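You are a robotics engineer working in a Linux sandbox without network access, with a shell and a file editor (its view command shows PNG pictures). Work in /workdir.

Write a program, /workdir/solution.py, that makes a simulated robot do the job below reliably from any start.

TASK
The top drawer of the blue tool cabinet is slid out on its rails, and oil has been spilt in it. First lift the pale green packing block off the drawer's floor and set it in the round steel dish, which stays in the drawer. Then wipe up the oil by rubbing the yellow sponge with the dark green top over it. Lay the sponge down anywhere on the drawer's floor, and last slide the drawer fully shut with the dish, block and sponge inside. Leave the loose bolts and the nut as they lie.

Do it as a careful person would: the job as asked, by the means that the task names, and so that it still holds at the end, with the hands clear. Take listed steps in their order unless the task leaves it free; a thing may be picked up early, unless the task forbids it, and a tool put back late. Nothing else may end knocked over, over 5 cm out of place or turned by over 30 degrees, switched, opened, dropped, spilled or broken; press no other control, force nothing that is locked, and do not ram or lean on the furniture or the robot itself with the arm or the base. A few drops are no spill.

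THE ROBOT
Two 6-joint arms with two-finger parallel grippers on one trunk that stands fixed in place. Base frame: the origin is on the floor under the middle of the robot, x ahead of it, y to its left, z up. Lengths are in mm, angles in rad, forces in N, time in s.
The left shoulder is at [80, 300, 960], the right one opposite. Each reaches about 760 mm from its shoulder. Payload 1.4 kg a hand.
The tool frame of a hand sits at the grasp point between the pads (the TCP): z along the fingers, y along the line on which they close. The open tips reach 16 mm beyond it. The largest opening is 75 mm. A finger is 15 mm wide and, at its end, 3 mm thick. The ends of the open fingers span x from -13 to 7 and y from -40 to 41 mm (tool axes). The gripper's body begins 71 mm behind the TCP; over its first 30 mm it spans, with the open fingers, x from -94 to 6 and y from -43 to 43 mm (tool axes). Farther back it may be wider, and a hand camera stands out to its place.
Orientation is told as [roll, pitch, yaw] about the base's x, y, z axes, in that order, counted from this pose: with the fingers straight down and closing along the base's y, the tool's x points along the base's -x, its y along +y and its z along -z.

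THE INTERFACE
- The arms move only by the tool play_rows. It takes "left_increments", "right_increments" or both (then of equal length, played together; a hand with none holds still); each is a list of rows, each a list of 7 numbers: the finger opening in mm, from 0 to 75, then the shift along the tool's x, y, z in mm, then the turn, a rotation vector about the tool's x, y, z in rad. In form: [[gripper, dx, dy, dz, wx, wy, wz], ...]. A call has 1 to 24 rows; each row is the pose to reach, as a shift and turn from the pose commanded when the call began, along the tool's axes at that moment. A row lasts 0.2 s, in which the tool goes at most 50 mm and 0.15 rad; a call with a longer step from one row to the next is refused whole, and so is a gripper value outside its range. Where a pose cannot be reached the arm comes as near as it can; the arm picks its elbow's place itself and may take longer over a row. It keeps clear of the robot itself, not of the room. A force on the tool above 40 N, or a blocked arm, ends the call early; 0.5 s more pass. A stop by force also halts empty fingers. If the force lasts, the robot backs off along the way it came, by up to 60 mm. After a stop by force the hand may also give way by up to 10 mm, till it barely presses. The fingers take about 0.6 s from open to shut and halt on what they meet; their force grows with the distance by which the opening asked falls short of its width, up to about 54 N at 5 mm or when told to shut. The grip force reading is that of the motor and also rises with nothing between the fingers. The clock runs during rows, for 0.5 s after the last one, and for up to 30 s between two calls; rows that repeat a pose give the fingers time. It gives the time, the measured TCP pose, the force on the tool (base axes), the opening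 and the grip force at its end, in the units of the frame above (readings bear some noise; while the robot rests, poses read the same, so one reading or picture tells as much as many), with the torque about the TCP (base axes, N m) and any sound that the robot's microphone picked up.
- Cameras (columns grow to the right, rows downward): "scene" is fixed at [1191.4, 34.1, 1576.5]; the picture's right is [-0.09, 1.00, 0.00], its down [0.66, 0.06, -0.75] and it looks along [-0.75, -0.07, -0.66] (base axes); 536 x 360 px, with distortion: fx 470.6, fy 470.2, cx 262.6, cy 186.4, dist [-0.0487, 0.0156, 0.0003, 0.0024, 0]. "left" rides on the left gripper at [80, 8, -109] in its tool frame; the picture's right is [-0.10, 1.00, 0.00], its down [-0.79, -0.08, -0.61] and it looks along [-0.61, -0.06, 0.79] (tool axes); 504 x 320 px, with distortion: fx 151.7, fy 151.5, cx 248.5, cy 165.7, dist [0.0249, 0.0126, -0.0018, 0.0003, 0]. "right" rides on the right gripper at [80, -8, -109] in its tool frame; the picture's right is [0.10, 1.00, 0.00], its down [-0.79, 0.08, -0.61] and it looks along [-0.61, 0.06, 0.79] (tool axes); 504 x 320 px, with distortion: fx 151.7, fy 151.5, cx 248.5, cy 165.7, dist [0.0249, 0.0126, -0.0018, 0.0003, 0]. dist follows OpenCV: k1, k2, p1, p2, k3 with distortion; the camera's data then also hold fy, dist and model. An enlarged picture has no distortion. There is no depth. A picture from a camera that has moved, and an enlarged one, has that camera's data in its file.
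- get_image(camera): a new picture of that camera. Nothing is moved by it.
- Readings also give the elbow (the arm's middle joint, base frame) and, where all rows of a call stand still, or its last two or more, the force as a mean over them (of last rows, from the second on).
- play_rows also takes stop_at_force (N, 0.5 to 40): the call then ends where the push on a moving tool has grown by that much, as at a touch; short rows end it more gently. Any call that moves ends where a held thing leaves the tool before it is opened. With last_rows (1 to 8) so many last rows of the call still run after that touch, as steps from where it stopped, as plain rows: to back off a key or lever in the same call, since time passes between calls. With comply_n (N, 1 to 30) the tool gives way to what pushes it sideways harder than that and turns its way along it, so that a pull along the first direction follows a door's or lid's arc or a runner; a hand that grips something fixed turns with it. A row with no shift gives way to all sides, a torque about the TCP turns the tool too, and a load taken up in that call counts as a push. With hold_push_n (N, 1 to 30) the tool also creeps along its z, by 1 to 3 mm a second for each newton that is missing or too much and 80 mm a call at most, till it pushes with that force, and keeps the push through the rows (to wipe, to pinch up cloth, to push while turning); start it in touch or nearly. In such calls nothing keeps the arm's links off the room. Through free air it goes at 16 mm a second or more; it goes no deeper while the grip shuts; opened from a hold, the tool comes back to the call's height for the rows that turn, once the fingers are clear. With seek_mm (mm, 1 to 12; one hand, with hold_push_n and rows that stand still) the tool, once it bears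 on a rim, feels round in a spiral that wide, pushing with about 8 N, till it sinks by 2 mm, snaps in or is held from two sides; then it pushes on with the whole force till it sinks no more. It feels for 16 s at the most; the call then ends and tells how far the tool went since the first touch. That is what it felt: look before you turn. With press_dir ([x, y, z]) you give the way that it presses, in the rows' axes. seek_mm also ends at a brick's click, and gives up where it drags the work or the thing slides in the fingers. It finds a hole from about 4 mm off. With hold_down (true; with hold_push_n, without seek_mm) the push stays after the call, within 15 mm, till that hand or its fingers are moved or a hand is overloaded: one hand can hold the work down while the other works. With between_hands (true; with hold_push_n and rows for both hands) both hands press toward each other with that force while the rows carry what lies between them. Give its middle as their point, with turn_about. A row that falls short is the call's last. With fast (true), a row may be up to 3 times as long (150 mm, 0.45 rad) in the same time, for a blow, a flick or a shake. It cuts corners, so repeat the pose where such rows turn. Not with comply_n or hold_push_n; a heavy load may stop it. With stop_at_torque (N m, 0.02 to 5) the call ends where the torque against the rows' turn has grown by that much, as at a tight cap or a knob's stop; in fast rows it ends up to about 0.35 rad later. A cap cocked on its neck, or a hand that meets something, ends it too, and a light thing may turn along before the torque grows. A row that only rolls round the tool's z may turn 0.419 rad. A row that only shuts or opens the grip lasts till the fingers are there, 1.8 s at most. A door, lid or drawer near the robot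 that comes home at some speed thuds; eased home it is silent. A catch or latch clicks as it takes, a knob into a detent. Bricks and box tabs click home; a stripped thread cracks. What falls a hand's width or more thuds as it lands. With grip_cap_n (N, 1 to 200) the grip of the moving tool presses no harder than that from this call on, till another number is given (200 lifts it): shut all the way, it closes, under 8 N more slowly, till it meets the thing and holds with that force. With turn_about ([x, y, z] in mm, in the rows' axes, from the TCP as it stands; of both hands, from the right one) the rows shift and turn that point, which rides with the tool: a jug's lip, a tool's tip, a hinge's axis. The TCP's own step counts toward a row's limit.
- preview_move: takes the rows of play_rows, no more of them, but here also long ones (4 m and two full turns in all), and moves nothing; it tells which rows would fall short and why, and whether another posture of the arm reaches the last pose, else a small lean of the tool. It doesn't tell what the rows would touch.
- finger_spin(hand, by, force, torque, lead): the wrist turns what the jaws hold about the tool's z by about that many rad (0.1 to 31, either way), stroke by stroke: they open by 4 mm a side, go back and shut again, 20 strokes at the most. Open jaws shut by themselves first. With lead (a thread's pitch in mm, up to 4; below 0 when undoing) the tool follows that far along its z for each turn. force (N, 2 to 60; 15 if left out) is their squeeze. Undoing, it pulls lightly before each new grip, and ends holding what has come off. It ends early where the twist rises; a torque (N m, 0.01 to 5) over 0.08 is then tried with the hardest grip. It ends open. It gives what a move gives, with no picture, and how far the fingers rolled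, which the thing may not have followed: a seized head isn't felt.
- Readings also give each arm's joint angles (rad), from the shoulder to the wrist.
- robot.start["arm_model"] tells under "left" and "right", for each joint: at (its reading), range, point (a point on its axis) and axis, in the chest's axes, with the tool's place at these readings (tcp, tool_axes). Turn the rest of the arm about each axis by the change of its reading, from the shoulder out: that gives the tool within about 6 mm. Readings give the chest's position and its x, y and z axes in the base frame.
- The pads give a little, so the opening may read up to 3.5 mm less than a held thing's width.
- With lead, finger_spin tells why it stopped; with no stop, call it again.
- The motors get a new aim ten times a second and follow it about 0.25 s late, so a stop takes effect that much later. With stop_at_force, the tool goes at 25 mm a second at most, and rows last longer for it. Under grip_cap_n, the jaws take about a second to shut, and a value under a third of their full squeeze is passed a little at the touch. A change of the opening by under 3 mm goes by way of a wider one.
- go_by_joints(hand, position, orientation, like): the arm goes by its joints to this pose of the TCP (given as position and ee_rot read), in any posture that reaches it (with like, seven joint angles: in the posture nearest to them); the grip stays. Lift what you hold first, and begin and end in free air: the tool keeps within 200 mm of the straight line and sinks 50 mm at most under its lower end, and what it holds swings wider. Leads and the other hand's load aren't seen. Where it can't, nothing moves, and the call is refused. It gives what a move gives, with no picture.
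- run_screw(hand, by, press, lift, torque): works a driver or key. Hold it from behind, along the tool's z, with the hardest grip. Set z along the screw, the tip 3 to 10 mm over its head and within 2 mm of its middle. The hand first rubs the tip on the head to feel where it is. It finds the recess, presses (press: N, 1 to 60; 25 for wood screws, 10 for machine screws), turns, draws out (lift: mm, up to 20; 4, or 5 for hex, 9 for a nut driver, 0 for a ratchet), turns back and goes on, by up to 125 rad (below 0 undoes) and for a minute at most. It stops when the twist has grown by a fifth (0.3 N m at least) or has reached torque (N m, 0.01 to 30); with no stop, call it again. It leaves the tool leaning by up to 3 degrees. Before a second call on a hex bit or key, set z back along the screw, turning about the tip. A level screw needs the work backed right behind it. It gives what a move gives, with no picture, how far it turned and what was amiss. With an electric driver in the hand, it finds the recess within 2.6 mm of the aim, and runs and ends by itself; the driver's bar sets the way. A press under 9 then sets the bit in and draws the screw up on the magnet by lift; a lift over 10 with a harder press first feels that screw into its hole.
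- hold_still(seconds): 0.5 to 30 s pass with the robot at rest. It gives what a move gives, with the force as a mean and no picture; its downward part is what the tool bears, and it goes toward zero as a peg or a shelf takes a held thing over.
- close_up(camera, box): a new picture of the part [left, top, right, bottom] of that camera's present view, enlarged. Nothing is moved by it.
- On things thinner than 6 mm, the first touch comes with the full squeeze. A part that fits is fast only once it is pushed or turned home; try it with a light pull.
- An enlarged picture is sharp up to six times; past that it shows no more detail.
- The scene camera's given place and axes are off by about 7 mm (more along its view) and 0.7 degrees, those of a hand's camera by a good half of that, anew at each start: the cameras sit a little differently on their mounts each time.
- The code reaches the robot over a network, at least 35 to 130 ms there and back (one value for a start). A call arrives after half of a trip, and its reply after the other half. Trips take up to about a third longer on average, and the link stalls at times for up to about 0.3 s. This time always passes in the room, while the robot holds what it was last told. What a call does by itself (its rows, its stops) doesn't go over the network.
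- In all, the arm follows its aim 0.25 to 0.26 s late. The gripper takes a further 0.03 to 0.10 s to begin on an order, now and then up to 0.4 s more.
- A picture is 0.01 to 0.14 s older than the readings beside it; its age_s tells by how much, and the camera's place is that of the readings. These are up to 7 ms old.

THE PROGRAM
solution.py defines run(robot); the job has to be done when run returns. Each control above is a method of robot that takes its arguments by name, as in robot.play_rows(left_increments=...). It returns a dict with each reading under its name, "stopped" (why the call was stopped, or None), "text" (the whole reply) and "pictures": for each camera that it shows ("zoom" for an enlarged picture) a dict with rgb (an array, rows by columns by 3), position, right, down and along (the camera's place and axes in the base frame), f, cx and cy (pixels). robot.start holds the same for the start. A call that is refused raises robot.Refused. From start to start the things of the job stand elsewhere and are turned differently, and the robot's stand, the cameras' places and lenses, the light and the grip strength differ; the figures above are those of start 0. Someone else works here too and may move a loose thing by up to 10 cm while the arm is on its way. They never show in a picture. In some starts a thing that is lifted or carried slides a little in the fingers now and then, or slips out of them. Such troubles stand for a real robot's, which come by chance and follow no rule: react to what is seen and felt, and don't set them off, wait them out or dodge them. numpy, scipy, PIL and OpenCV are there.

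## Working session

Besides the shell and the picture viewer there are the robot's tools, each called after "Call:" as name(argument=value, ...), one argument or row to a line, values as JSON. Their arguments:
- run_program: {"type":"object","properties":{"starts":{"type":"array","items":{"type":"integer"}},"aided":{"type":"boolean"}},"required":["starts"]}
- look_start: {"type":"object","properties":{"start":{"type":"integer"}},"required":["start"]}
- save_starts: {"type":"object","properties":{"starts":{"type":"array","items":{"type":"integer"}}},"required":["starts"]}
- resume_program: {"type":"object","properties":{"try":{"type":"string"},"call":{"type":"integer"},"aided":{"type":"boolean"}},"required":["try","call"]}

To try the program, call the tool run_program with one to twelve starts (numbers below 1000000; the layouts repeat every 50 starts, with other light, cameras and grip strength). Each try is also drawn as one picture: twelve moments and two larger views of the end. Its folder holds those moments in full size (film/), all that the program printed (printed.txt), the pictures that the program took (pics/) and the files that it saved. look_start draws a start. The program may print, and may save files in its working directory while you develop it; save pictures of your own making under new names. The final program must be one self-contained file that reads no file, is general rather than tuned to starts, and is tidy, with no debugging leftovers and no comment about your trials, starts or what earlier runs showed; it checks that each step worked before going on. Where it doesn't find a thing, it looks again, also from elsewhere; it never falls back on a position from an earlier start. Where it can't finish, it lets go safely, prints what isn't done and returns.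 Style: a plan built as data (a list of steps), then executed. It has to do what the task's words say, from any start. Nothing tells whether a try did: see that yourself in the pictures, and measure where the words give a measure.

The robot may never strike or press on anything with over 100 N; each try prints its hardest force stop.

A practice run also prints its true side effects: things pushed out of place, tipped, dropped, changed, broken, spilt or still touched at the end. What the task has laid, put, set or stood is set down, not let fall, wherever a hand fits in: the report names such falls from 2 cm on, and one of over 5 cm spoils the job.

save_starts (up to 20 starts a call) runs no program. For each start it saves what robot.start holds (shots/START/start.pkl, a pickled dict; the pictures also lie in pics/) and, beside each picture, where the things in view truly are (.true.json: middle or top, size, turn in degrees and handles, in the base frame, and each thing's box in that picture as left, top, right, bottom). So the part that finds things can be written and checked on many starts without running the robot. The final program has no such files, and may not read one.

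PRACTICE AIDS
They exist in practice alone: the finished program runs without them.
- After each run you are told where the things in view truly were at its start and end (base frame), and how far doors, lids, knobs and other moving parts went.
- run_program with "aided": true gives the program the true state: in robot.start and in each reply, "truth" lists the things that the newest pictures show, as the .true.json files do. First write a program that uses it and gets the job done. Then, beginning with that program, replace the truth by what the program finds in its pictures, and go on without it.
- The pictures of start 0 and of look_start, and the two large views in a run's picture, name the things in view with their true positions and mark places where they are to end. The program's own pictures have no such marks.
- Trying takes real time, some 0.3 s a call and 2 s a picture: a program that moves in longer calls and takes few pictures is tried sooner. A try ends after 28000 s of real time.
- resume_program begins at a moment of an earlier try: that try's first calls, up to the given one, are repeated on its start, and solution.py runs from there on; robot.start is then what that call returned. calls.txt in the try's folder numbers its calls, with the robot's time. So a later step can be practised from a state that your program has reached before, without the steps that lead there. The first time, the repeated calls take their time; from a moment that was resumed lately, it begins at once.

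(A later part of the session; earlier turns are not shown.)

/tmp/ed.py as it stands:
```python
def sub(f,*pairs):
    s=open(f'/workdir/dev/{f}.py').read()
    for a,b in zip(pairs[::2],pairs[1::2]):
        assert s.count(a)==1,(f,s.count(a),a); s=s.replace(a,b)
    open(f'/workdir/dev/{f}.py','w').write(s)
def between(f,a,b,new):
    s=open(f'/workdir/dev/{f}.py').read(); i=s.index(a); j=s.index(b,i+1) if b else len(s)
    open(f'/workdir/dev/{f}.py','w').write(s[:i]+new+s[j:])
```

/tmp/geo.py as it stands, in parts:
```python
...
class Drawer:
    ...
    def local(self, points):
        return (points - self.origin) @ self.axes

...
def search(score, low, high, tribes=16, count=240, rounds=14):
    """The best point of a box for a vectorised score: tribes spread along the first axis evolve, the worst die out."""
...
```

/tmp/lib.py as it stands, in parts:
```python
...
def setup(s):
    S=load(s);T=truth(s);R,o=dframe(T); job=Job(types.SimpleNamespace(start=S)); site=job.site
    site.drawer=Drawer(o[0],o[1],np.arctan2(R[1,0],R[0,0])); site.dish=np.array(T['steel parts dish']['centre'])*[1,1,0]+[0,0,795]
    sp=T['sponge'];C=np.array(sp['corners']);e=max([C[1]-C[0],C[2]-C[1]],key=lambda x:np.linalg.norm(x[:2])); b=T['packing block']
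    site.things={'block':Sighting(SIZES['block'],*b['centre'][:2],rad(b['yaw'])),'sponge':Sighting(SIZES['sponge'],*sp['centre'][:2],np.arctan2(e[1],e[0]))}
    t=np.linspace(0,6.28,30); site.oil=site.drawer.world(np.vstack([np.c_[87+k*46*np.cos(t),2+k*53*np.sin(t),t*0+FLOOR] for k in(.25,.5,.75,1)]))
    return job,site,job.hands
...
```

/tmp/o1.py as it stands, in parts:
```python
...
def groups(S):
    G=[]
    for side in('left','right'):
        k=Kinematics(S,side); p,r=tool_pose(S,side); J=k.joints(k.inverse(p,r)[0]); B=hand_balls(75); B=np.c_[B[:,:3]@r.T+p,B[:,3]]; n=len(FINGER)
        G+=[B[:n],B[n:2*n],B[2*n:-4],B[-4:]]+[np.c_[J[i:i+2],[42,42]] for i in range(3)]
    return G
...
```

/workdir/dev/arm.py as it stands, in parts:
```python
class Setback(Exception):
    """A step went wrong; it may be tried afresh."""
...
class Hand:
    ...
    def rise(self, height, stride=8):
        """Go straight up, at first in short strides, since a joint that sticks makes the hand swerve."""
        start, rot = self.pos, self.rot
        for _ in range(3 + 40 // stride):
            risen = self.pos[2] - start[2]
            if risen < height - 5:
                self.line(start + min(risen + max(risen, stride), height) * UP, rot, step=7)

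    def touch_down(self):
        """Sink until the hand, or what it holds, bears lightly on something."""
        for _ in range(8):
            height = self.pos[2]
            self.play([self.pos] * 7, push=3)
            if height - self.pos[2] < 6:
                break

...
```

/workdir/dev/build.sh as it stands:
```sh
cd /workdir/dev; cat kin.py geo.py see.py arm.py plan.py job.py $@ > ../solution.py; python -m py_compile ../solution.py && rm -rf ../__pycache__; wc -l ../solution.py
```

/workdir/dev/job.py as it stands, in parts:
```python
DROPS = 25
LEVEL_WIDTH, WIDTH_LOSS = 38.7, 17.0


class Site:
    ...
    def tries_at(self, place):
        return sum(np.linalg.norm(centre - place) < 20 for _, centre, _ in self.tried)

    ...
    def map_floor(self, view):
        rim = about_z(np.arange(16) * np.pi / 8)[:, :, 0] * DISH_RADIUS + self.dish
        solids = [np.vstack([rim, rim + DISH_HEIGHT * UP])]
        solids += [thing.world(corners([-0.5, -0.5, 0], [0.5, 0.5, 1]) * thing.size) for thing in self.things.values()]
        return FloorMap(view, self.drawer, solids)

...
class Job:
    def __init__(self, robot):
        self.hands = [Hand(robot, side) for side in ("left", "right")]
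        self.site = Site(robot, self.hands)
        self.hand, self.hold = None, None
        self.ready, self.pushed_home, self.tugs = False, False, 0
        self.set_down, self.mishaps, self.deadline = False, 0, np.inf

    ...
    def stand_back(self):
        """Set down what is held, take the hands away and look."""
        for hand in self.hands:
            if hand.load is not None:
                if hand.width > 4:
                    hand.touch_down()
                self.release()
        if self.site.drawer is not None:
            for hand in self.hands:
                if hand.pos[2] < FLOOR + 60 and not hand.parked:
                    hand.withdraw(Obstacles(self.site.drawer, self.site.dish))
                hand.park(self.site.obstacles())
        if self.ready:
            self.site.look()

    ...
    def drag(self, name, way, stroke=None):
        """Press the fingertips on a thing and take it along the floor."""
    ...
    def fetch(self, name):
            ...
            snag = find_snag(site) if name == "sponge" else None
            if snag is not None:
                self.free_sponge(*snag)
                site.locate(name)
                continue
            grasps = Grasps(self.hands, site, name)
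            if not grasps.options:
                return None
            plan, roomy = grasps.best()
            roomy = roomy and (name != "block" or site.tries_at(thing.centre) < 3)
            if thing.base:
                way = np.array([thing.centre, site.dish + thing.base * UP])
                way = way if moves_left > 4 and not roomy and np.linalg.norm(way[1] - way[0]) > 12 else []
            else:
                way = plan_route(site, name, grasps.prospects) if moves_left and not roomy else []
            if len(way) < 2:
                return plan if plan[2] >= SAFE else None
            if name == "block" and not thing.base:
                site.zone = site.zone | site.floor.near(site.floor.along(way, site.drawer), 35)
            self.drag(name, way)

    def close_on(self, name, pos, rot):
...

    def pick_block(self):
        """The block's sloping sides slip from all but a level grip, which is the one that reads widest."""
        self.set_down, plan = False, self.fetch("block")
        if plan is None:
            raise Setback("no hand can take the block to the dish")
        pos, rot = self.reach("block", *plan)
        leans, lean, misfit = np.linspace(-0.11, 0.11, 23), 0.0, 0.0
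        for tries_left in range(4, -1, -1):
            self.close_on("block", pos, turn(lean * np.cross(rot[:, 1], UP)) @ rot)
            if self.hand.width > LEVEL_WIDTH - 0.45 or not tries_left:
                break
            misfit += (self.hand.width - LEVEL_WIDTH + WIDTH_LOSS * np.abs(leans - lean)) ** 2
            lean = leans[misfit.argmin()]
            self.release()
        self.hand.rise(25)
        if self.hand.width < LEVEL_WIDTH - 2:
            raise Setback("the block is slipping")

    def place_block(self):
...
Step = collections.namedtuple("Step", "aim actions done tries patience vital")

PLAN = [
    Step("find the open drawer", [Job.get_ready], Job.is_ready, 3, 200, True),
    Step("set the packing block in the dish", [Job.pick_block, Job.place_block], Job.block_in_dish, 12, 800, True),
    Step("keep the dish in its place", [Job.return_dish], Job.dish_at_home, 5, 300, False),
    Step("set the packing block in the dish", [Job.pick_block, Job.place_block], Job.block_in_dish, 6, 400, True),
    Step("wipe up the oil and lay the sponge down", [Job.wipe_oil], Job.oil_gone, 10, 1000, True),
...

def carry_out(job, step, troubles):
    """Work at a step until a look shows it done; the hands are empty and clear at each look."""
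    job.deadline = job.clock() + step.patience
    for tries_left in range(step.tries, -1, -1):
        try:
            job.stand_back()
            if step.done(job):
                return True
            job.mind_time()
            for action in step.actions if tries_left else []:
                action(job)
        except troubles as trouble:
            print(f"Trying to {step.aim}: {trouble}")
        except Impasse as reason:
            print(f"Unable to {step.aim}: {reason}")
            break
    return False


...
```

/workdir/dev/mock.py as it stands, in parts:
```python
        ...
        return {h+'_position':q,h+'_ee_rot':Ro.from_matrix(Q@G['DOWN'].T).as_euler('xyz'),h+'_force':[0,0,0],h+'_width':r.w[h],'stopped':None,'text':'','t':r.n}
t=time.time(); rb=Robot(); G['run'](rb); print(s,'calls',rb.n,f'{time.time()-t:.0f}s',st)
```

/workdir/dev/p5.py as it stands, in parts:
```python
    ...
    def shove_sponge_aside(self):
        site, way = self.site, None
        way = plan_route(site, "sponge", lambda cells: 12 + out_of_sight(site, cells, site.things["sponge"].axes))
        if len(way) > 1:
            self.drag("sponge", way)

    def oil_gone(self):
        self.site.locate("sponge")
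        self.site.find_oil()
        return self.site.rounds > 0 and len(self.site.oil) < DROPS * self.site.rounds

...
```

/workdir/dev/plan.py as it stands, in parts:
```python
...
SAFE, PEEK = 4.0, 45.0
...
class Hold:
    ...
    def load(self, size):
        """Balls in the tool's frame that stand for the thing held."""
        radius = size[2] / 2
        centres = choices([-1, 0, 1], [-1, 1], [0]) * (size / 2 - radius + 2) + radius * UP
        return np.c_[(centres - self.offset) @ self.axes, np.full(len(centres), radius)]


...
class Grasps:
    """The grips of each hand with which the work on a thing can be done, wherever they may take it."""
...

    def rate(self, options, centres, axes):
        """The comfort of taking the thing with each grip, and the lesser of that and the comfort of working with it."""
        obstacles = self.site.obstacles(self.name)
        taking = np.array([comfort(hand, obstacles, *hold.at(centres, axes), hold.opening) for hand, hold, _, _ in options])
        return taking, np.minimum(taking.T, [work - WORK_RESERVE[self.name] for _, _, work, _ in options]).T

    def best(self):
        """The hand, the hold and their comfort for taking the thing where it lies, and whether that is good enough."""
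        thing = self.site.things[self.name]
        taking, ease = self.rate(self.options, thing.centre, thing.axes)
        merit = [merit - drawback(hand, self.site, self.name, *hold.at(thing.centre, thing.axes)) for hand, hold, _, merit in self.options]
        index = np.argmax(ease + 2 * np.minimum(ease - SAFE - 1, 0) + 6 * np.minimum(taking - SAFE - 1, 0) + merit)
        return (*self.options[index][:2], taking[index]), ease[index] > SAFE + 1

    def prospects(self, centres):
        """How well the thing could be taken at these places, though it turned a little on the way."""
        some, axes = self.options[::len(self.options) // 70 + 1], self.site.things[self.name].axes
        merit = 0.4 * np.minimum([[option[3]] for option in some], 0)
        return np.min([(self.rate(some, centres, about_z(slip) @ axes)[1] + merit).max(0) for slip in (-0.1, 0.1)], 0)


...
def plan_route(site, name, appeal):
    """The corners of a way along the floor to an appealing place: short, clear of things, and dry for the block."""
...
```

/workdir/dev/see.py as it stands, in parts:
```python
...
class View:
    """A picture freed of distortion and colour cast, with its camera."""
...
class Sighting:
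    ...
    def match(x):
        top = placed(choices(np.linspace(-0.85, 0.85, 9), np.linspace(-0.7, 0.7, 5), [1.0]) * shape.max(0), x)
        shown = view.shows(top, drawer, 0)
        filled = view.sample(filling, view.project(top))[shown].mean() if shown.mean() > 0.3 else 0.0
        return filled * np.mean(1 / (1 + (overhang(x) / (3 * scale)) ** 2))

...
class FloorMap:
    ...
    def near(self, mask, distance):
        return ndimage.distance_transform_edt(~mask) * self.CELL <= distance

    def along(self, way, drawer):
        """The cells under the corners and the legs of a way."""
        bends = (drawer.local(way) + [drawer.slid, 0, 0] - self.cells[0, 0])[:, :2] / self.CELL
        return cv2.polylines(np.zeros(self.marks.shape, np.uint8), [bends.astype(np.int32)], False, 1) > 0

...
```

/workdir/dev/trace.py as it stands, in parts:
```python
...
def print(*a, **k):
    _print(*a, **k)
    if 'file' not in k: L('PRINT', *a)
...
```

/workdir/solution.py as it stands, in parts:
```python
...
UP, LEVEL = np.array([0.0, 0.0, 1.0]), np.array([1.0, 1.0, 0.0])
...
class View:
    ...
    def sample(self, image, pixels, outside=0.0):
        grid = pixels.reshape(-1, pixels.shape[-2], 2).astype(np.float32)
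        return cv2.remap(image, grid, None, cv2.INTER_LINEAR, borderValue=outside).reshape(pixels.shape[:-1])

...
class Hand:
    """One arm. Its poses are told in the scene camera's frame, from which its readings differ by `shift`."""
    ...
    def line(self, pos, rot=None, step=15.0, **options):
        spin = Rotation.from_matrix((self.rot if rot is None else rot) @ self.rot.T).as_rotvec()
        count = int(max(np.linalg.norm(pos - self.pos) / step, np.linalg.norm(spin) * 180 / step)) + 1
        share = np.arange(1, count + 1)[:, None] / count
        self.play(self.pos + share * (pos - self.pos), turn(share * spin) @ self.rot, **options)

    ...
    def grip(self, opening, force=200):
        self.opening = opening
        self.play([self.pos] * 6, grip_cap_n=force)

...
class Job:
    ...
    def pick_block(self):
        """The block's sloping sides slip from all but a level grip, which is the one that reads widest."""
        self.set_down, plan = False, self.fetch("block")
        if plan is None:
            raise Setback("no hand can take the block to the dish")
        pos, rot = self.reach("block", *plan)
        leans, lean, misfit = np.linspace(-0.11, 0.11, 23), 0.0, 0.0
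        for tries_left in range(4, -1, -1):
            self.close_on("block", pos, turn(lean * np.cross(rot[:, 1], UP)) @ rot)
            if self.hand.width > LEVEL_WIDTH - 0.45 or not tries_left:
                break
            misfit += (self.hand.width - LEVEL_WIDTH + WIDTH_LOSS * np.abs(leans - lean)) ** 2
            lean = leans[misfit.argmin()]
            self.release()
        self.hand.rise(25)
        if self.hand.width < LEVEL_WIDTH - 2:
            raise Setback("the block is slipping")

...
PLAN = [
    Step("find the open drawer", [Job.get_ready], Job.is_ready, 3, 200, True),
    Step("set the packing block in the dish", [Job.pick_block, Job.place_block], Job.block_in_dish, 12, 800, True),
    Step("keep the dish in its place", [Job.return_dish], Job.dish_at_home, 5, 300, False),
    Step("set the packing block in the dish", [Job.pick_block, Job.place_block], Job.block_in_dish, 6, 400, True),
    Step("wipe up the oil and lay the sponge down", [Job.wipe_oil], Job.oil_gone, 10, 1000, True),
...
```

```bash
cd /workdir/dev; cat > z20.py <<'EOF'
import glob,re,sys
rows=[]
for p in sorted(glob.glob('/workdir/runs/04[3-9]*/log.txt')+glob.glob('/workdir/runs/05*/log.txt')):
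    L=open(p).read().split('\n'); hold=''
    for k,l in enumerate(L):
        if 'hold!' in l or 'hold?' in l: hold=re.search(r'(left|right) (\[.*\]) tilt (\d+)',l).groups()
        if "'grip_cap_n': 20}" in l and 'play' in L[k+1] and 'grip_cap' not in L[k+1]:
            m=re.search(r'play (\w).*?\[(-?\d+), (-?\d+), (-?\d+)\].* w ([\d.]+)',l); u,v,z=map(int,m.group(2,3,4)); t0=int(l[1:l.index(']')])
            ws=[];lost=False
            for l2 in L[k+1:k+25]:
                if 'grip_cap' in l2: break
                m2=re.search(r'play \w.*?\[(-?\d+), (-?\d+), (-?\d+)\].* w ([\d.]+)',l2)
                if m2: ws.append((int(m2.group(3))-z,float(m2.group(4))))
                if 'left the tool' in l2 or 'slipping' in l2: lost=True; break
            rows.append((p.split('/')[3],t0,hold,float(m.group(5)),ws,lost))
for r in rows:
    if r[5] or r[0][4:] in('start192','start195'): print(r[0][1:].replace('_start',':'),r[1],r[2][0][0],r[2][1].replace(' ',''),r[2][2],r[3],' '.join(f'{a}:{b}' for a,b in r[4][:8]),'LOST' if r[5] else 'ok')
import collections
for lo,hi in ((0,10),(10,20),(20,30),(30,40),(40,60)):
    s=[r[5] for r in rows if lo<=int(r[2][2])<hi]; print('tilt',lo,hi,sum(s),len(s))
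for lo,hi in ((30,38.35),(38.35,38.45),(38.45,38.55),(38.55,38.65),(38.65,38.75),(38.75,45)):
    s=[r[5] for r in rows if lo<=r[3]<hi]; print('w',lo,hi,sum(s),len(s))
c=collections.defaultdict(str)
for r in rows: c[r[0][1:].replace('_start',':')]+='x' if r[5] else 'o'
print({k:v for k,v in c.items() if 'x' in v}, sum('x' not in v for v in c.values()))
EOF
python z20.py
```

```text
Traceback (most recent call last):
  File "/workdir/dev/z20.py", line 17, in <module>
    if r[5] or r[0][4:] in('start192','start195'): print(r[0][1:].replace('_start',':'),r[1],r[2][0][0],r[2][1].replace(' ',''),r[2][2],r[3],' '.join(f'{a}:{b}' for a,b in r[4][:8]),'LOST' if r[5] else 'ok')
                                                                                             ~~~~^^^
IndexError: string index out of range
```

```bash
cd /workdir/dev; sed -i "s/hold=''$/hold=('?','[]','0')/; s/L=open(p).read().split('\\\\n'); hold=''/L=open(p).read().split('\\\\n'); hold=('?','[]','0')/" z20.py; python z20.py
```

```text
43:77 236 ? [] 0 38.6 1:38.2 5:38.2 19:38.2 89:26.8 LOST
43:77 301 ? [] 0 38.6 1:38.4 12:38.4 13:38.4 20:26.8 LOST
43:77 605 ? [] 0 38.6 2:37.8 11:36.8 23:35.8 LOST
45:100 143 l [2,0,18] 23 38.6 0:38.6 1:38.6 3:38.6 4:38.6 8:38.6 15:38.6 30:38.6 58:26.7 LOST
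45:102 124 l [-4,0,18] 34 38.5 0:38.5 1:38.5 5:38.5 6:38.5 14:38.5 25:38.5 72:20.5 LOST
45:102 185 l [-6,0,17] 43 38.5 1:38.5 4:38.5 5:38.5 8:38.5 17:38.5 23:38.5 49:26.5 LOST
45:104 233 l [-1,0,18] 6 38.8 0:38.8 2:38.8 4:38.8 4:38.8 10:38.8 23:39.3 26:18.0 LOST
46:106 62 l [12,0,18] 32 38.7 0:38.7 1:38.7 3:38.7 8:38.7 16:38.7 25:38.7 64:15.3 LOST
46:116 158 r [-2,0,19] 11 38.5 0:38.5 2:38.4 2:38.4 3:38.1 12:38.1 24:38.1 51:20.3 LOST
46:116 374 l [3,0,18] 29 38.6 0:38.6 2:38.4 7:38.4 14:38.4 21:38.4 70:26.5 LOST
46:118 104 l [13,0,18] 37 37.3 1:37.0 2:37.0 5:36.2 7:36.2 7:36.2 14:36.2 21:36.2 LOST
46:118 306 l [-2,0,18] 26 38.8 1:38.8 1:38.8 3:38.8 12:38.8 21:38.8 71:26.6 LOST
46:126 134 l [4,0,18] 34 38.6 1:38.6 1:38.6 2:38.6 4:38.6 7:38.6 12:38.6 20:38.4 64:13.3 LOST
47:118 146 l [-2,0,17] 3 38.9 1:38.8 2:38.8 3:38.8 9:38.8 19:38.8 21:38.8 67:26.9 LOST
48:114 84 l [11,0,18] 29 38.5 0:38.5 1:37.7 4:35.5 8:33.6 19:17.2 LOST
48:114 134 r [2,0,19] 20 38.5 0:38.4 3:36.6 5:35.5 7:33.9 18:17.5 LOST
48:114 190 r [10,0,18] 26 38.5 1:38.5 6:34.6 10:31.7 17:17.4 LOST
49:114 113 r [-2,0,17] 0 38.9 0:38.9 1:38.9 6:38.9 8:38.9 15:38.9 24:38.9 57:26.7 LOST
50:173 126 l [3,0,18] 9 38.6 0:38.6 1:38.2 4:36.0 18:24.7 18:12.6 LOST
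50:192 55 l [10,0,18] 26 38.8 0:38.8 3:36.6 5:36.0 9:34.1 19:32.5 25:31.0 LOST
50:192 109 l [-2,0,20] 23 38.4 1:38.4 2:38.1 3:37.2 11:32.5 22:18.6 LOST
50:192 169 l [6,0,17] 43 38.4 0:38.4 2:38.4 5:38.1 13:38.1 26:38.1 27:26.4 LOST
50:192 226 l [5,0,18] 37 38.4 0:38.4 2:37.8 5:35.6 10:31.9 21:19.2 LOST
50:192 373 l [2,0,18] 26 38.8 1:38.8 3:37.2 7:35.0 12:31.3 24:18.0 LOST
50:192 425 l [3,0,18] 29 38.8 1:38.4 1:38.4 8:35.3 15:28.5 17:17.1 LOST
50:192 479 l [10,0,18] 23 38.4 0:38.4 2:37.2 5:35.6 13:33.8 25:31.9 LOST
50:192 530 l [5,0,18] 37 38.8 1:38.8 2:37.5 7:35.6 14:32.2 24:18.0 LOST
50:192 583 l [10,0,18] 26 38.8 0:38.8 2:38.4 6:38.4 16:38.4 24:38.4 64:38.4 57:38.4 33:38.4 ok
50:195 76 l [4,0,18] 34 38.6 1:38.6 1:38.6 7:34.4 15:29.6 18:12.0 LOST
50:195 142 l [5,0,18] 37 38.6 1:38.6 1:38.6 3:38.4 12:31.2 21:15.0 LOST
50:195 244 l [10,0,18] 20 38.4 2:38.2 3:38.0 3:36.5 17:13.9 LOST
50:195 293 l [3,0,18] 29 38.4 1:38.4 2:38.2 4:38.2 13:29.4 21:13.1 LOST
50:195 359 l [-4,0,18] 34 38.6 1:38.6 2:38.6 5:35.5 12:30.8 22:14.6 LOST
50:195 483 l [-2,0,18] 40 38.6 1:38.6 1:38.6 3:38.6 7:38.6 13:38.6 26:38.6 63:38.6 63:38.6 ok
tilt 0 10 7 42
tilt 10 20 1 5
tilt 20 30 13 24
tilt 30 40 9 13
tilt 40 60 2 9
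w 30 38.35 1 3
w 38.35 38.45 6 11
w 38.45 38.55 6 18
w 38.55 38.65 10 28
w 38.65 38.75 1 8
w 38.75 45 8 25
{'43:77': 'xxx', '45:100': 'x', '45:102': 'xxo', '45:104': 'xo', '46:106': 'xo', '46:116': 'xx', '46:118': 'xx', '46:126': 'xo', '47:118': 'xo', '48:114': 'xxx', '49:114': 'x', '50:173': 'xo', '50:192': 'xxxxxxxxo', '50:195': 'xxxxxo'} 48
```

```bash
cd /workdir/dev; cat > short.py <<'EOF'
_rise = Hand.rise
def _r(s, height, stride=8):
    if s.load is not None and height == 25:
        _G['k'] = _G.get('k', int(s.pos[0] * 1000) % 2) + 1
        f = (8, 48)[_G['k'] % 2]; s.grip(0.0, f); L('FORCE', f, s.width, round(float(np.degrees(np.arcsin(s.rot[2, 0])))))
    _rise(s, height, stride)
Hand.rise = _r
def _test(job):
    h = job.hand; p, r = h.pos, h.rot
    h.line(p + 45 * UP, r); h.line(p, r); L('HELD', h.width)
    h.line(p - 15 * UP, r, step=5)
PLAN[:] = [PLAN[0], PLAN[1]._replace(patience=105, actions=[Job.pick_block, _test])]
LEVEL_SLIP = 2
EOF
cat trace.py short.py > trace2.py; sh build.sh trace2.py; sed -i 's/if self.hand.width < LEVEL_WIDTH - 2:/if self.hand.width < LEVEL_WIDTH - 6:/' ../solution.py
```

```text
1793 ../solution.py
```

Call:
run_program(
  starts=[192,195,242,245,292,295,342,345],
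  aided=true,
)

```text
start 192: the program ran to its end; ended at 160 s after 96 calls; force stops 0; side effects: sponge was laid on the spill, not wiped over it; picture: runs/051_start192/film.png
truly, at the start (base frame, mm): packing block middle [439.0, 26.0, 803.0], turned 42.0 degrees; steel parts dish middle [437.0, 247.0, 816.0], turned -142.0 degrees; sponge middle [663.0, -106.0, 811.0]; top tool cabinet drawer inside top [577.0, 68.0, 795.0], turned -45.0 degrees; top tool cabinet drawer middle [506.0, -3.0, 838.0], slid to 375.0 (shut 0.0, open 375.0); bolt middle [568.0, 185.0, 803.0], turned -41.0 degrees; nut middle [656.0, 78.0, 799.0], turned -25.0 degrees; index card middle [658.0, 375.0, 961.0], turned -45.0 degrees; second tool cabinet drawer middle [771.0, 262.0, 687.0], slid to 0.0 (shut 0.0, open 375.0); plastic cup middle [806.0, 240.0, 1010.0], turned -45.0 degrees
truly, at the end (base frame, mm): packing block middle [451.0, 46.0, 803.0], turned 38.0 degrees; steel parts dish middle [437.0, 247.0, 816.0], turned -142.0 degrees; sponge middle [663.0, -106.0, 811.0]; top tool cabinet drawer inside top [577.0, 68.0, 795.0], turned -45.0 degrees; top tool cabinet drawer middle [506.0, -3.0, 838.0], slid to 375.0 (shut 0.0, open 375.0); index card middle [658.0, 375.0, 961.0], turned -45.0 degrees; bolt middle [568.0, 185.0, 803.0], turned -41.0 degrees
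truly, parts that move: top tool cabinet drawer slides from 0 (shut) to 375 (open) mm: 375 at the start, 375 to 375 on the way, 375 at the end; second tool cabinet drawer slides from 0 (shut) to 375 (open) mm: 0 at the start, 0 to 0 on the way, 0 at the end
Trying to set the packing block in the dish: the left arm stopped: stopped in row 2 (left hand): the held thing left the tool; the commanded pose is now the measured one
Trying to set the packing block in the dish: the left arm stopped: stopped in row 4 (left hand): the held thing left the tool; the commanded pose is now the measured one
Unable to set the packing block in the dish: it takes too long
Not done: set the packing block in the dish

start 195: the program ran to its end; ended at 185 s after 106 calls; force stops 0; side effects: sponge was laid on the spill, not wiped over it; picture: runs/051_start195/film.png
truly, at the start (base frame, mm): packing block middle [431.0, 31.0, 803.0], turned -120.0 degrees; steel parts dish middle [373.0, 168.0, 816.0], turned -147.0 degrees; sponge middle [650.0, -71.0, 811.0]; top tool cabinet drawer inside top [577.0, 68.0, 795.0], turned -45.0 degrees; top tool cabinet drawer middle [506.0, -3.0, 838.0], slid to 375.0 (shut 0.0, open 375.0); bolt middle [568.0, 185.0, 803.0], turned -41.0 degrees; nut middle [656.0, 78.0, 799.0], turned -25.0 degrees; index card middle [658.0, 375.0, 961.0], turned -45.0 degrees; plastic cup middle [806.0, 240.0, 1010.0], turned -45.0 degrees; second tool cabinet drawer middle [771.0, 262.0, 687.0], slid to 0.0 (shut 0.0, open 375.0)
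truly, at the end (base frame, mm): packing block middle [434.0, 25.0, 803.0], turned -119.0 degrees; steel parts dish middle [373.0, 168.0, 816.0], turned -147.0 degrees; sponge middle [650.0, -71.0, 811.0]; top tool cabinet drawer inside top [577.0, 68.0, 795.0], turned -45.0 degrees; top tool cabinet drawer middle [506.0, -3.0, 838.0], slid to 375.0 (shut 0.0, open 375.0); index card middle [658.0, 375.0, 961.0], turned -45.0 degrees; bolt middle [568.0, 185.0, 803.0], turned -41.0 degrees
truly, parts that move: top tool cabinet drawer slides from 0 (shut) to 375 (open) mm: 375 at the start, 375 to 375 on the way, 375 at the end; second tool cabinet drawer slides from 0 (shut) to 375 (open) mm: 0 at the start, 0 to 0 on the way, 0 at the end
Trying to set the packing block in the dish: the left arm stopped: stopped in row 2 (left hand): the held thing left the tool; the commanded pose is now the measured one
Unable to set the packing block in the dish: it takes too long
Not done: set the packing block in the dish

start 242: the program ran to its end; ended at 163 s after 96 calls; force stops 0; side effects: sponge was laid on the spill, not wiped over it; picture: runs/051_start242/film.png
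truly, at the start (base frame, mm): packing block middle [439.0, 26.0, 803.0], turned 42.0 degrees; steel parts dish middle [437.0, 247.0, 816.0], turned -142.0 degrees; sponge middle [663.0, -106.0, 811.0]; top tool cabinet drawer inside top [577.0, 68.0, 795.0], turned -45.0 degrees; top tool cabinet drawer middle [506.0, -3.0, 838.0], slid to 375.0 (shut 0.0, open 375.0); bolt middle [568.0, 185.0, 803.0], turned -41.0 degrees; index card middle [658.0, 375.0, 961.0], turned -45.0 degrees; second tool cabinet drawer middle [771.0, 262.0, 687.0], slid to 0.0 (shut 0.0, open 375.0); plastic cup middle [806.0, 240.0, 1010.0], turned -45.0 degrees
truly, at the end (base frame, mm): packing block middle [437.0, 24.0, 803.0], turned 43.0 degrees; steel parts dish middle [437.0, 247.0, 816.0], turned -142.0 degrees; sponge middle [663.0, -106.0, 811.0]; top tool cabinet drawer inside top [577.0, 68.0, 795.0], turned -45.0 degrees; top tool cabinet drawer middle [506.0, -3.0, 838.0], slid to 375.0 (shut 0.0, open 375.0); index card middle [658.0, 375.0, 961.0], turned -45.0 degrees
truly, parts that move: top tool cabinet drawer slides from 0 (shut) to 375 (open) mm: 375 at the start, 375 to 375 on the way, 375 at the end; second tool cabinet drawer slides from 0 (shut) to 375 (open) mm: 0 at the start, 0 to 0 on the way, 0 at the end
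Unable to set the packing block in the dish: it takes too long
Not done: set the packing block in the dish

start 245: the program ran to its end; ended at 147 s after 94 calls; force stops 0; side effects: sponge was laid on the spill, not wiped over it; picture: runs/051_start245/film.png
truly, at the start (base frame, mm): packing block middle [431.0, 31.0, 803.0], turned -120.0 degrees; steel parts dish middle [373.0, 168.0, 816.0], turned -147.0 degrees; sponge middle [650.0, -71.0, 811.0]; top tool cabinet drawer inside top [577.0, 68.0, 795.0], turned -45.0 degrees; top tool cabinet drawer middle [506.0, -3.0, 838.0], slid to 375.0 (shut 0.0, open 375.0); bolt middle [568.0, 185.0, 803.0], turned -41.0 degrees; index card middle [658.0, 375.0, 961.0], turned -45.0 degrees; nut middle [656.0, 78.0, 799.0], turned -25.0 degrees; second tool cabinet drawer middle [771.0, 262.0, 687.0], slid to 0.0 (shut 0.0, open 375.0); plastic cup middle [806.0, 240.0, 1010.0], turned -45.0 degrees
truly, at the end (base frame, mm): packing block middle [443.0, 36.0, 803.0], turned -115.0 degrees; steel parts dish middle [373.0, 168.0, 816.0], turned -147.0 degrees; sponge middle [650.0, -71.0, 811.0]; top tool cabinet drawer inside top [577.0, 68.0, 795.0], turned -45.0 degrees; top tool cabinet drawer middle [506.0, -3.0, 838.0], slid to 375.0 (shut 0.0, open 375.0); index card middle [658.0, 375.0, 961.0], turned -45.0 degrees; bolt middle [568.0, 185.0, 803.0], turned -41.0 degrees
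truly, parts that move: top tool cabinet drawer slides from 0 (shut) to 375 (open) mm: 375 at the start, 375 to 375 on the way, 375 at the end; second tool cabinet drawer slides from 0 (shut) to 375 (open) mm: 0 at the start, 0 to 0 on the way, 0 at the end
Trying to set the packing block in the dish: the left arm stopped: stopped in row 2 (left hand): the held thing left the tool; the commanded pose is now the measured one
Trying to set the packing block in the dish: the left arm stopped: stopped in row 4 (left hand): the held thing left the tool; the commanded pose is now the measured one
Unable to set the packing block in the dish: it takes too long
Not done: set the packing block in the dish

start 292: the program ran to its end; ended at 181 s after 105 calls; force stops 0; side effects: sponge was laid on the spill, not wiped over it; picture: runs/051_start292/film.png
truly, at the start (base frame, mm): packing block middle [439.0, 26.0, 803.0], turned 42.0 degrees; steel parts dish middle [437.0, 247.0, 816.0], turned -142.0 degrees; sponge middle [663.0, -106.0, 811.0]; top tool cabinet drawer inside top [577.0, 68.0, 795.0], turned -45.0 degrees; top tool cabinet drawer middle [506.0, -3.0, 838.0], slid to 375.0 (shut 0.0, open 375.0); bolt middle [568.0, 185.0, 803.0], turned -41.0 degrees; nut middle [656.0, 78.0, 799.0], turned -25.0 degrees; index card middle [658.0, 375.0, 961.0], turned -45.0 degrees; second tool cabinet drawer middle [771.0, 262.0, 687.0], slid to 0.0 (shut 0.0, open 375.0); plastic cup middle [806.0, 240.0, 1010.0], turned -45.0 degrees
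truly, at the end (base frame, mm): packing block middle [434.0, 26.0, 803.0], turned 43.0 degrees; steel parts dish middle [437.0, 247.0, 816.0], turned -142.0 degrees; sponge middle [663.0, -106.0, 811.0]; top tool cabinet drawer inside top [577.0, 68.0, 795.0], turned -45.0 degrees; top tool cabinet drawer middle [506.0, -3.0, 838.0], slid to 375.0 (shut 0.0, open 375.0); index card middle [658.0, 375.0, 961.0], turned -45.0 degrees; bolt middle [568.0, 185.0, 803.0], turned -41.0 degrees
truly, parts that move: top tool cabinet drawer slides from 0 (shut) to 375 (open) mm: 375 at the start, 375 to 375 on the way, 375 at the end; second tool cabinet drawer slides from 0 (shut) to 375 (open) mm: 0 at the start, 0 to 0 on the way, 0 at the end
Unable to set the packing block in the dish: it takes too long
Not done: set the packing block in the dish

start 295: the program ran to its end; ended at 184 s after 114 calls; force stops 0; side effects: sponge was laid on the spill, not wiped over it; picture: runs/051_start295/film.png
truly, at the start (base frame, mm): packing block middle [431.0, 31.0, 803.0], turned -120.0 degrees; steel parts dish middle [373.0, 168.0, 816.0], turned -147.0 degrees; sponge middle [650.0, -71.0, 811.0]; top tool cabinet drawer inside top [577.0, 68.0, 795.0], turned -45.0 degrees; top tool cabinet drawer middle [506.0, -3.0, 838.0], slid to 375.0 (shut 0.0, open 375.0); bolt middle [568.0, 185.0, 803.0], turned -41.0 degrees; nut middle [656.0, 78.0, 799.0], turned -25.0 degrees; index card middle [658.0, 375.0, 961.0], turned -45.0 degrees; second tool cabinet drawer middle [771.0, 262.0, 687.0], slid to 0.0 (shut 0.0, open 375.0); plastic cup middle [806.0, 240.0, 1010.0], turned -45.0 degrees
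truly, at the end (base frame, mm): packing block middle [431.0, 27.0, 803.0], turned -118.0 degrees; steel parts dish middle [431.0, 183.0, 816.0], turned -148.0 degrees; sponge middle [650.0, -71.0, 811.0]; top tool cabinet drawer inside top [577.0, 68.0, 795.0], turned -45.0 degrees; top tool cabinet drawer middle [506.0, -3.0, 838.0], slid to 375.0 (shut 0.0, open 375.0); index card middle [658.0, 375.0, 961.0], turned -45.0 degrees; bolt middle [568.0, 185.0, 803.0], turned -41.0 degrees
truly, parts that move: top tool cabinet drawer slides from 0 (shut) to 375 (open) mm: 375 at the start, 374.9 to 375 on the way, 375 at the end; second tool cabinet drawer slides from 0 (shut) to 375 (open) mm: 0 at the start, 0 to 0 on the way, 0 at the end
Trying to set the packing block in the dish: the left arm stopped: stopped in row 2 (left hand): the held thing left the tool; the commanded pose is now the measured one
Unable to set the packing block in the dish: it takes too long
Not done: set the packing block in the dish

start 342: the program ran to its end; ended at 211 s after 115 calls; force stops 0; side effects: shim block tipped; sponge was laid on the spill, not wiped over it; picture: runs/051_start342/film.png
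truly, at the start (base frame, mm): packing block middle [439.0, 26.0, 803.0], turned 42.0 degrees; steel parts dish middle [437.0, 247.0, 816.0], turned -142.0 degrees; sponge middle [663.0, -106.0, 811.0]; top tool cabinet drawer inside top [577.0, 68.0, 795.0], turned -45.0 degrees; top tool cabinet drawer middle [506.0, -3.0, 838.0], slid to 375.0 (shut 0.0, open 375.0); bolt middle [568.0, 185.0, 803.0], turned -41.0 degrees; nut middle [656.0, 78.0, 799.0], turned -25.0 degrees; index card middle [658.0, 375.0, 961.0], turned -45.0 degrees; second tool cabinet drawer middle [771.0, 262.0, 687.0], slid to 0.0 (shut 0.0, open 375.0); plastic cup middle [806.0, 240.0, 1010.0], turned -45.0 degrees
truly, at the end (base frame, mm): packing block middle [464.0, 36.0, 831.0], turned 48.0 degrees; steel parts dish middle [437.0, 247.0, 816.0], turned -142.0 degrees; sponge middle [663.0, -106.0, 811.0]; top tool cabinet drawer inside top [577.0, 68.0, 795.0], turned -45.0 degrees; top tool cabinet drawer middle [506.0, -3.0, 838.0], slid to 375.0 (shut 0.0, open 375.0); index card middle [658.0, 375.0, 961.0], turned -45.0 degrees; bolt middle [568.0, 185.0, 803.0], turned -41.0 degrees
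truly, parts that move: top tool cabinet drawer slides from 0 (shut) to 375 (open) mm: 375 at the start, 375 to 375 on the way, 375 at the end; second tool cabinet drawer slides from 0 (shut) to 375 (open) mm: 0 at the start, 0 to 0 on the way, 0 at the end
Trying to set the packing block in the dish: the left arm stopped: stopped in row 2 (left hand): the held thing left the tool; the commanded pose is now the measured one
Trying to set the packing block in the dish: the left arm stopped: stopped in row 1 (left hand): the held thing left the tool; the commanded pose is now the measured one
Trying to set the packing block in the dish: the block is not to be seen
Unable to set the packing block in the dish: it takes too long
Not done: set the packing block in the dish

start 345: the program ran to its end; ended at 155 s after 90 calls; force stops 0; side effects: sponge was laid on the spill, not wiped over it; packing block was let fall 3 cm into its place; picture: runs/051_start345/film.png
truly, at the start (base frame, mm): packing block middle [431.0, 31.0, 803.0], turned -120.0 degrees; steel parts dish middle [373.0, 168.0, 816.0], turned -147.0 degrees; sponge middle [650.0, -71.0, 811.0]; top tool cabinet drawer inside top [577.0, 68.0, 795.0], turned -45.0 degrees; top tool cabinet drawer middle [506.0, -3.0, 838.0], slid to 375.0 (shut 0.0, open 375.0); bolt middle [568.0, 185.0, 803.0], turned -41.0 degrees; nut middle [656.0, 78.0, 799.0], turned -25.0 degrees; index card middle [658.0, 375.0, 961.0], turned -45.0 degrees; second tool cabinet drawer middle [771.0, 262.0, 687.0], slid to 0.0 (shut 0.0, open 375.0); plastic cup middle [806.0, 240.0, 1010.0], turned -45.0 degrees
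truly, at the end (base frame, mm): packing block middle [423.0, 45.0, 803.0], turned -116.0 degrees; steel parts dish middle [373.0, 168.0, 816.0], turned -147.0 degrees; sponge middle [650.0, -71.0, 811.0]; top tool cabinet drawer inside top [577.0, 68.0, 795.0], turned -45.0 degrees; top tool cabinet drawer middle [506.0, -3.0, 838.0], slid to 375.0 (shut 0.0, open 375.0); index card middle [658.0, 375.0, 961.0], turned -45.0 degrees; bolt middle [568.0, 185.0, 803.0], turned -41.0 degrees
truly, parts that move: top tool cabinet drawer slides from 0 (shut) to 375 (open) mm: 375 at the start, 375 to 375 on the way, 375 at the end; second tool cabinet drawer slides from 0 (shut) to 375 (open) mm: 0 at the start, 0 to 0 on the way, 0 at the end
Trying to set the packing block in the dish: the left arm stopped: stopped in row 4 (left hand): the held thing left the tool; the commanded pose is now the measured one
Trying to set the packing block in the dish: the left arm stopped: stopped in row 2 (left hand): the held thing left the tool; the commanded pose is now the measured one
Unable to set the packing block in the dish: it takes too long
Not done: set the packing block in the dish
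```

```bash
cd /workdir/dev; python - <<'EOF'
import glob,re
for p in sorted(glob.glob('/workdir/runs/051*/log.txt')):
    L=open(p).read().split('\n')
    for k,l in enumerate(L):
        if 'FORCE' in l:
            m=re.search(r'\[(-?\d+), (-?\d+), (-?\d+)\]',L[k-1]); z=int(m.group(3)); ws=[]
            for l2 in L[k+1:k+16]:
                m2=re.search(r'play \w.*?\[(-?\d+), (-?\d+), (-?\d+)\].* w ([\d.]+)',l2)
                if m2: ws.append(f'{int(m2.group(3))-z}:{m2.group(4)}')
                if 'PRINT' in l2 or 'HELD' in l2: ws.append('HELD' if 'HELD' in l2 else 'LOST'); break
            print(p.split('/')[3][9:],l,m.group(0),' '.join(ws))
EOF
```

```text
192 [68] FORCE 48 37.8 -26 [119, -67, 18] 3:36.3 16:0.0 LOST
192 [127] FORCE 8 38.8 -26 [122, -55, 18] 1:38.8 4:38.8 10:38.1 14:38.1 22:37.8 56:26.7 LOST
195 [84] FORCE 48 37.8 -34 [125, -78, 19] 1:37.8 7:33.1 17:0.0 LOST
195 [152] FORCE 8 38.8 -40 [125, -76, 19] 1:38.8 1:38.8 5:38.8 12:38.8 20:38.8 25:38.8 72:38.8 40:38.8 HELD
242 [62] FORCE 48 37.7 -28 [124, -68, 18] 1:37.7 3:37.4 6:37.4 10:37.4 19:37.4 25:37.4 70:37.4 33:37.4 HELD
242 [130] FORCE 8 38.6 24 [133, -69, 19] 1:38.6 1:38.6 3:38.6 9:38.6 16:38.6 23:38.6 67:38.6 40:38.6 HELD
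245 [66] FORCE 48 37.2 -34 [124, -74, 20] 1:37.2 11:29.1 16:0.0 LOST
245 [117] FORCE 8 38.4 -32 [123, -91, 20] 0:38.4 1:38.4 5:38.4 12:38.1 22:38.1 65:28.8 LOST
292 [61] FORCE 48 37.8 -26 [119, -71, 18] 0:37.8 3:37.6 8:37.6 10:37.6 21:37.6 64:37.6 37:37.6 HELD
292 [148] FORCE 8 38.9 23 [130, -69, 20] 0:38.9 1:38.9 1:38.9 6:38.9 14:38.9 24:38.9 68:38.9 41:38.9 HELD
295 [84] FORCE 48 37.6 -34 [126, -77, 20] 1:37.2 5:34.2 14:28.0 20:0.0 LOST
295 [152] FORCE 8 38.8 -29 [119, -76, 19] 1:38.8 3:38.8 4:38.8 7:38.8 16:38.8 27:38.8 70:38.8 44:38.8 HELD
342 [62] FORCE 48 37.0 -25 [117, -69, 19] 3:34.5 7:32.2 18:0.0 LOST
342 [111] FORCE 8 38.9 -26 [119, -71, 18] 0:38.9 4:38.6 6:38.6 7:38.6 15:38.4 25:38.4 70:37.3 72:26.2 LOST
345 [67] FORCE 8 38.5 -34 [122, -76, 20] 0:38.5 3:38.5 4:38.4 7:38.4 15:38.1 27:37.8 64:28.6 LOST
345 [136] FORCE 48 37.8 -29 [118, -93, 19] 1:37.8 11:30.0 17:0.0 LOST
```

```bash
cd /workdir/dev; cat > z21.py <<'EOF'
import glob,re,pickle,numpy as np,collections
T=collections.defaultdict(str)
for p in sorted(glob.glob('/workdir/runs/0[34]*/log.txt')+glob.glob('/workdir/runs/050*/log.txt')):
    try: M=pickle.load(open(p.replace('log.txt','moves.pkl'),'rb'))
    except Exception: continue
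    L=[l for l in open(p).read().split('\n')]; idx=[k for k,l in enumerate(L) if re.match(r'\[\d+\]\s+play [lr] ',l)]
    if len(idx)!=len(M): continue
    for k,m in zip(idx,M):
        l=L[k]
        if "'grip_cap_n': 20}" in l and 'play' in L[k+1] and 'grip_cap' not in L[k+1]:
            g=re.search(r'play (\w).*?\[(-?\d+), (-?\d+), (-?\d+)\].* w ([\d.]+)',l); z=int(g.group(4)); w=float(g.group(5)); res='o'
            for l2 in L[k+1:k+25]:
                if 'grip_cap' in l2: break
                m2=re.search(r'play \w.*?\[(-?\d+), (-?\d+), (-?\d+)\].* w ([\d.]+)',l2)
                if m2 and int(m2.group(3))-z<16 and float(m2.group(4))<w-1.5 and res=='o': res='2'
                if 'left the tool' in l2 or 'slipping' in l2: res='1' if res=='o' else res; break
            pitch=np.degrees(np.arcsin(m['after'][1][2,0])); T[int(np.round(pitch/8)*8)]+=res
for k in sorted(T): print(k,T[k])
EOF
python z21.py
```

```text
-48 oooo
-40 ooooooooo1oo1ooo1222o2
-32 oo12o1o11o1o2oo2222
-24 ooo1oooo12oo222o2
-16 1o
-8 ooooo2o
0 ooooooooo1oo1oooo
8 1ooooo
16 o1oo
24 o22
```

```bash
cd /workdir/dev; mkdir -p old/v8; cp kin.py geo.py see.py arm.py plan.py job.py old/v8/; cat > e15.py <<'EOF'
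from ed import *
sub('plan','''    def rate(self, options, centres, axes):''','''    def keep_upright(self):
        """Drop the slanting grips, which hold by the fingers' corners only, if upright ones will do the work."""
        upright = [option for option in self.options if option[1].axes[2, 2] < -0.985 and option[2] > SAFE + 4]
        self.options = upright or self.options
        return bool(upright)

    def rate(self, options, centres, axes):''')
sub('job','''LEVEL_WIDTH, WIDTH_LOSS = 38.7, 17.0
''','''LEVEL_WIDTH, WIDTH_LOSS = 38.7, 17.0
BLOCK_SQUEEZES = (20, 11, 9, 14)
''',
'''        self.set_down, self.mishaps, self.deadline = False, 0, np.inf''','''        self.set_down, self.slips, self.mishaps, self.deadline = False, 0, 0, np.inf''',
'''                if hand.width > 4:
                    hand.touch_down()
''','''                if hand.width > 4:
                    with contextlib.suppress(Setback):
                        hand.touch_down()
''',
'''            plan, roomy = grasps.best()
            roomy = roomy and (name != "block" or site.tries_at(thing.centre) < 3)
''','''            choosy = name == "block" and self.slips > 1 and moves_left > 4 and grasps.keep_upright()
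            plan, roomy = grasps.best()
''',
'''            if len(way) < 2:
                return plan if plan[2] >= SAFE else None
            if name == "block" and not thing.base:
                site.zone = site.zone | site.floor.near(site.floor.along(way, site.drawer), 35)
            self.drag(name, way)
''','''            if len(way) > 1:
                if name == "block" and not thing.base:
                    site.zone = site.zone | site.floor.near(site.floor.along(way, site.drawer), 35)
                self.drag(name, way)
            elif plan[2] >= SAFE or not choosy:
                return plan if plan[2] >= SAFE else None
''',
'''        self.hand.rise(25)
        if self.hand.width < LEVEL_WIDTH - 2:
            raise Setback("the block is slipping")
''','''
    def lift_block(self):
        """A hard squeeze can drive the block out of the fingers and a soft one lets it swing, so each slip brings another."""
        hand = self.hand
        hand.grip(0.0, BLOCK_SQUEEZES[self.slips % len(BLOCK_SQUEEZES)])
        width = hand.width
        try:
            hand.rise(25)
            if hand.width < max(width - 0.75, LEVEL_WIDTH - 2):
                raise Setback("the block is slipping")
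        except Setback:
            self.slips += 1
            raise
''',
'''[Job.pick_block, Job.place_block], Job.block_in_dish, 12, 800, True''','''[Job.grip_block, Job.lift_block, Job.place_block], Job.block_in_dish, 16, 900, True''',
'''[Job.pick_block, Job.place_block], Job.block_in_dish, 6, 400, True''','''[Job.grip_block, Job.lift_block, Job.place_block], Job.block_in_dish, 6, 300, True''',
'def pick_block(self):','def grip_block(self):')
between('job','PLAN = [','def carry_out','''SET_BLOCK = Step("set the packing block in the dish", [Job.grip_block, Job.lift_block, Job.place_block], Job.block_in_dish, 16, 900, True)
KEEP_DISH = Step("keep the dish in its place", [Job.return_dish], Job.dish_at_home, 4, 200, False)

PLAN = [
    Step("find the open drawer", [Job.get_ready], Job.is_ready, 3, 200, True),
    SET_BLOCK,
    KEEP_DISH,
    SET_BLOCK,
    Step("wipe up the oil and lay the sponge down", [Job.wipe_oil], Job.oil_gone, 10, 1000, True),
    KEEP_DISH,
    Step("slide the drawer shut", [Job.push_drawer], Job.drawer_shut, 3, 300, True),
]


''')
EOF
python e15.py; sh build.sh; sed -n 1,30p kin.py; python -m pyflakes ../solution.py 2>&1 | head; sed -n '/def fetch/,/def close_on/p' job.py
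cat > z22.py <<'EOF'
from lib import *
for s in map(int,sys.argv[1:]):
    job,site,hands=setup(s); v=View(load(s)['pictures']['scene']); site.floor=site.map_floor(v)
    g=Grasps(hands,site,'block'); n=len(g.options); k=g.keep_upright(); plan,roomy=g.best()
    way=plan_route(site,'block',g.prospects); 
    print(s,n,k,len(g.options),roomy,round(plan[2]),[site.drawer.local(w)[:2].round().tolist() for w in way],g.prospects(way[-1:]).round(),flush=True)
EOF
export OMP_NUM_THREADS=1; (timeout 100 python z22.py 42 45 2 35 17 > /tmp/a.txt 2>&1 & timeout 100 python z22.py 14 23 6 26 4 >/tmp/b.txt 2>&1; wait); cat /tmp/a.txt /tmp/b.txt
```

```text
1735 ../solution.py
import collections
import contextlib
import copy
import itertools

import numpy as np
import cv2
from scipy import ndimage, sparse, spatial
from scipy.sparse import csgraph
from scipy.spatial.transform import Rotation

DOWN = np.diag([-1.0, 1.0, -1.0])
TIGHTEST_ELBOW = 2.8


def turn(vector):
    vector = np.asarray(vector, float)
    return Rotation.from_rotvec(vector.reshape(-1, 3)).as_matrix().reshape(vector.shape + (3,))


def about_z(angle):
    return turn(np.multiply.outer(angle, [0.0, 0.0, 1.0]))


def tool_pose(reply, side):
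    rot = Rotation.from_euler("xyz", reply[side + "_ee_rot"]).as_matrix() @ DOWN
    return np.array(reply[side + "_position"], float), rot


class Kinematics:
python3.13: No module named pyflakes
    def fetch(self, name):
        """How a hand can take a thing for its work, after moving it to a roomier place if need be; else None."""
        site = self.site
        for moves_left in range(6, -1, -1):
            if site.drawer.slid > 14:
                self.reopen()
                site.locate(name)
            site.find_oil()
            thing = site.things[name]
            if thing.size[2] > thing.size[1]:
                sides = thing.world(np.array([[0, -70, 0], [0, 70, 0]]))
                self.drag(name, np.array([thing.centre, sides[site.free_floor(name, sides).argmax()]]))
                continue
            snag = find_snag(site) if name == "sponge" else None
            if snag is not None:
                self.free_sponge(*snag)
                site.locate(name)
                continue
            grasps = Grasps(self.hands, site, name)
            if not grasps.options:
                return None
            choosy = name == "block" and self.slips > 1 and moves_left > 4 and grasps.keep_upright()
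            plan, roomy = grasps.best()
            if thing.base:
                way = np.array([thing.centre, site.dish + thing.base * UP])
                way = way if moves_left > 4 and not roomy and np.linalg.norm(way[1] - way[0]) > 12 else []
            else:
                way = plan_route(site, name, grasps.prospects) if moves_left and not roomy else []
            if len(way) > 1:
                if name == "block" and not thing.base:
                    site.zone = site.zone | site.floor.near(site.floor.along(way, site.drawer), 35)
                self.drag(name, way)
            elif plan[2] >= SAFE or not choosy:
                return plan if plan[2] >= SAFE else None

    def close_on(self, name, pos, rot):
42 258 True 42 False -37 [[127.0, -68.0], [127.0, -78.0], [117.0, -88.0], [87.0, -88.0]] [13.]
45 400 True 82 False -38 [[129.0, -77.0], [69.0, -97.0], [-11.0, -97.0]] [13.]
2 92 False 92 False -3 [[140.0, -69.0], [140.0, -89.0], [110.0, -99.0]] [13.]
35 14 False 14 False -90 [[146.0, -52.0], [146.0, -62.0], [76.0, -92.0], [36.0, -92.0], [-64.0, 8.0], [-84.0, 48.0]] [-1.]
17 284 True 42 False -24 [[148.0, -53.0], [148.0, -83.0], [118.0, -103.0]] [13.]
14 408 True 84 False -9 [[148.0, -53.0], [148.0, -83.0], [118.0, -93.0]] [13.]
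23 404 True 84 False -1 [[139.0, -70.0], [119.0, -100.0], [109.0, -100.0]] [13.]
6 402 True 84 False -31 [[126.0, -74.0], [96.0, -104.0], [76.0, -104.0]] [12.]
26 106 False 106 False -60 [[157.0, -71.0], [137.0, -71.0], [87.0, -101.0], [57.0, -101.0], [27.0, -81.0]] [11.]
4 398 True 84 False -72 [[147.0, -61.0], [117.0, -91.0], [57.0, -121.0], [-43.0, -221.0], [-53.0, -241.0]] [12.]
```

```bash
cd /workdir/dev; python - <<'EOF'
s=open('kin.py').read()
open('kin.py','w').write('''"""Set the packing block in the dish, wipe up the oil with the sponge and slide the drawer shut.

The steps are listed in PLAN, at the end. Lengths are in mm, angles in rad, forces in N.
"""

'''+s)
EOF
sh build.sh; cp ../solution.py /tmp/final1.py; export OMP_NUM_THREADS=1
python - <<'EOF'
import ast,re,collections
s=open('/workdir/solution.py').read(); t=ast.parse(s)
names=collections.Counter(re.findall(r'[A-Za-z_]\w*',s))
for n in ast.walk(t):
    if isinstance(n,(ast.FunctionDef,ast.ClassDef)) and names[n.name]<2: print('unused',n.name)
for n in t.body:
    if isinstance(n,ast.Assign):
        for x in ast.walk(n.targets[0]):
            if isinstance(x,ast.Name) and names[x.id]<2: print('unused',x.id)
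print(max(map(len,s.split('\n'))), [l for l in s.split('\n') if re.search(r'open\(|pickle|truth|start \d|trial',l)])
EOF
sed 's/^t=time.time(); rb=Robot()/_ji=G["Job"].__init__\ndef ji(j,r): _ji(j,r); j.slips=2\nG["Job"].__init__=ji\nt=time.time(); rb=Robot()/' mock.py > mock2.py
(timeout 150 python mock2.py 42 2>&1 | tail -3 & timeout 150 python mock.py 23 2>&1 | tail -3; wait); python -c "
import random; print(random.sample(range(1000,999999),12))"
```

```text
1740 ../solution.py
unused run
unused __getitem__
143 ['    def reopen(self):', '                self.reopen()', '            self.reopen()']
Trying to set the packing block in the dish: no hand has room at the block
The job is done.
42 calls 164 133s {'slid': 375, 'wiped': 11}
[665335, 22220, 846874, 826185, 536883, 989422, 431424, 133058, 161520, 706233, 850779, 338319]
```

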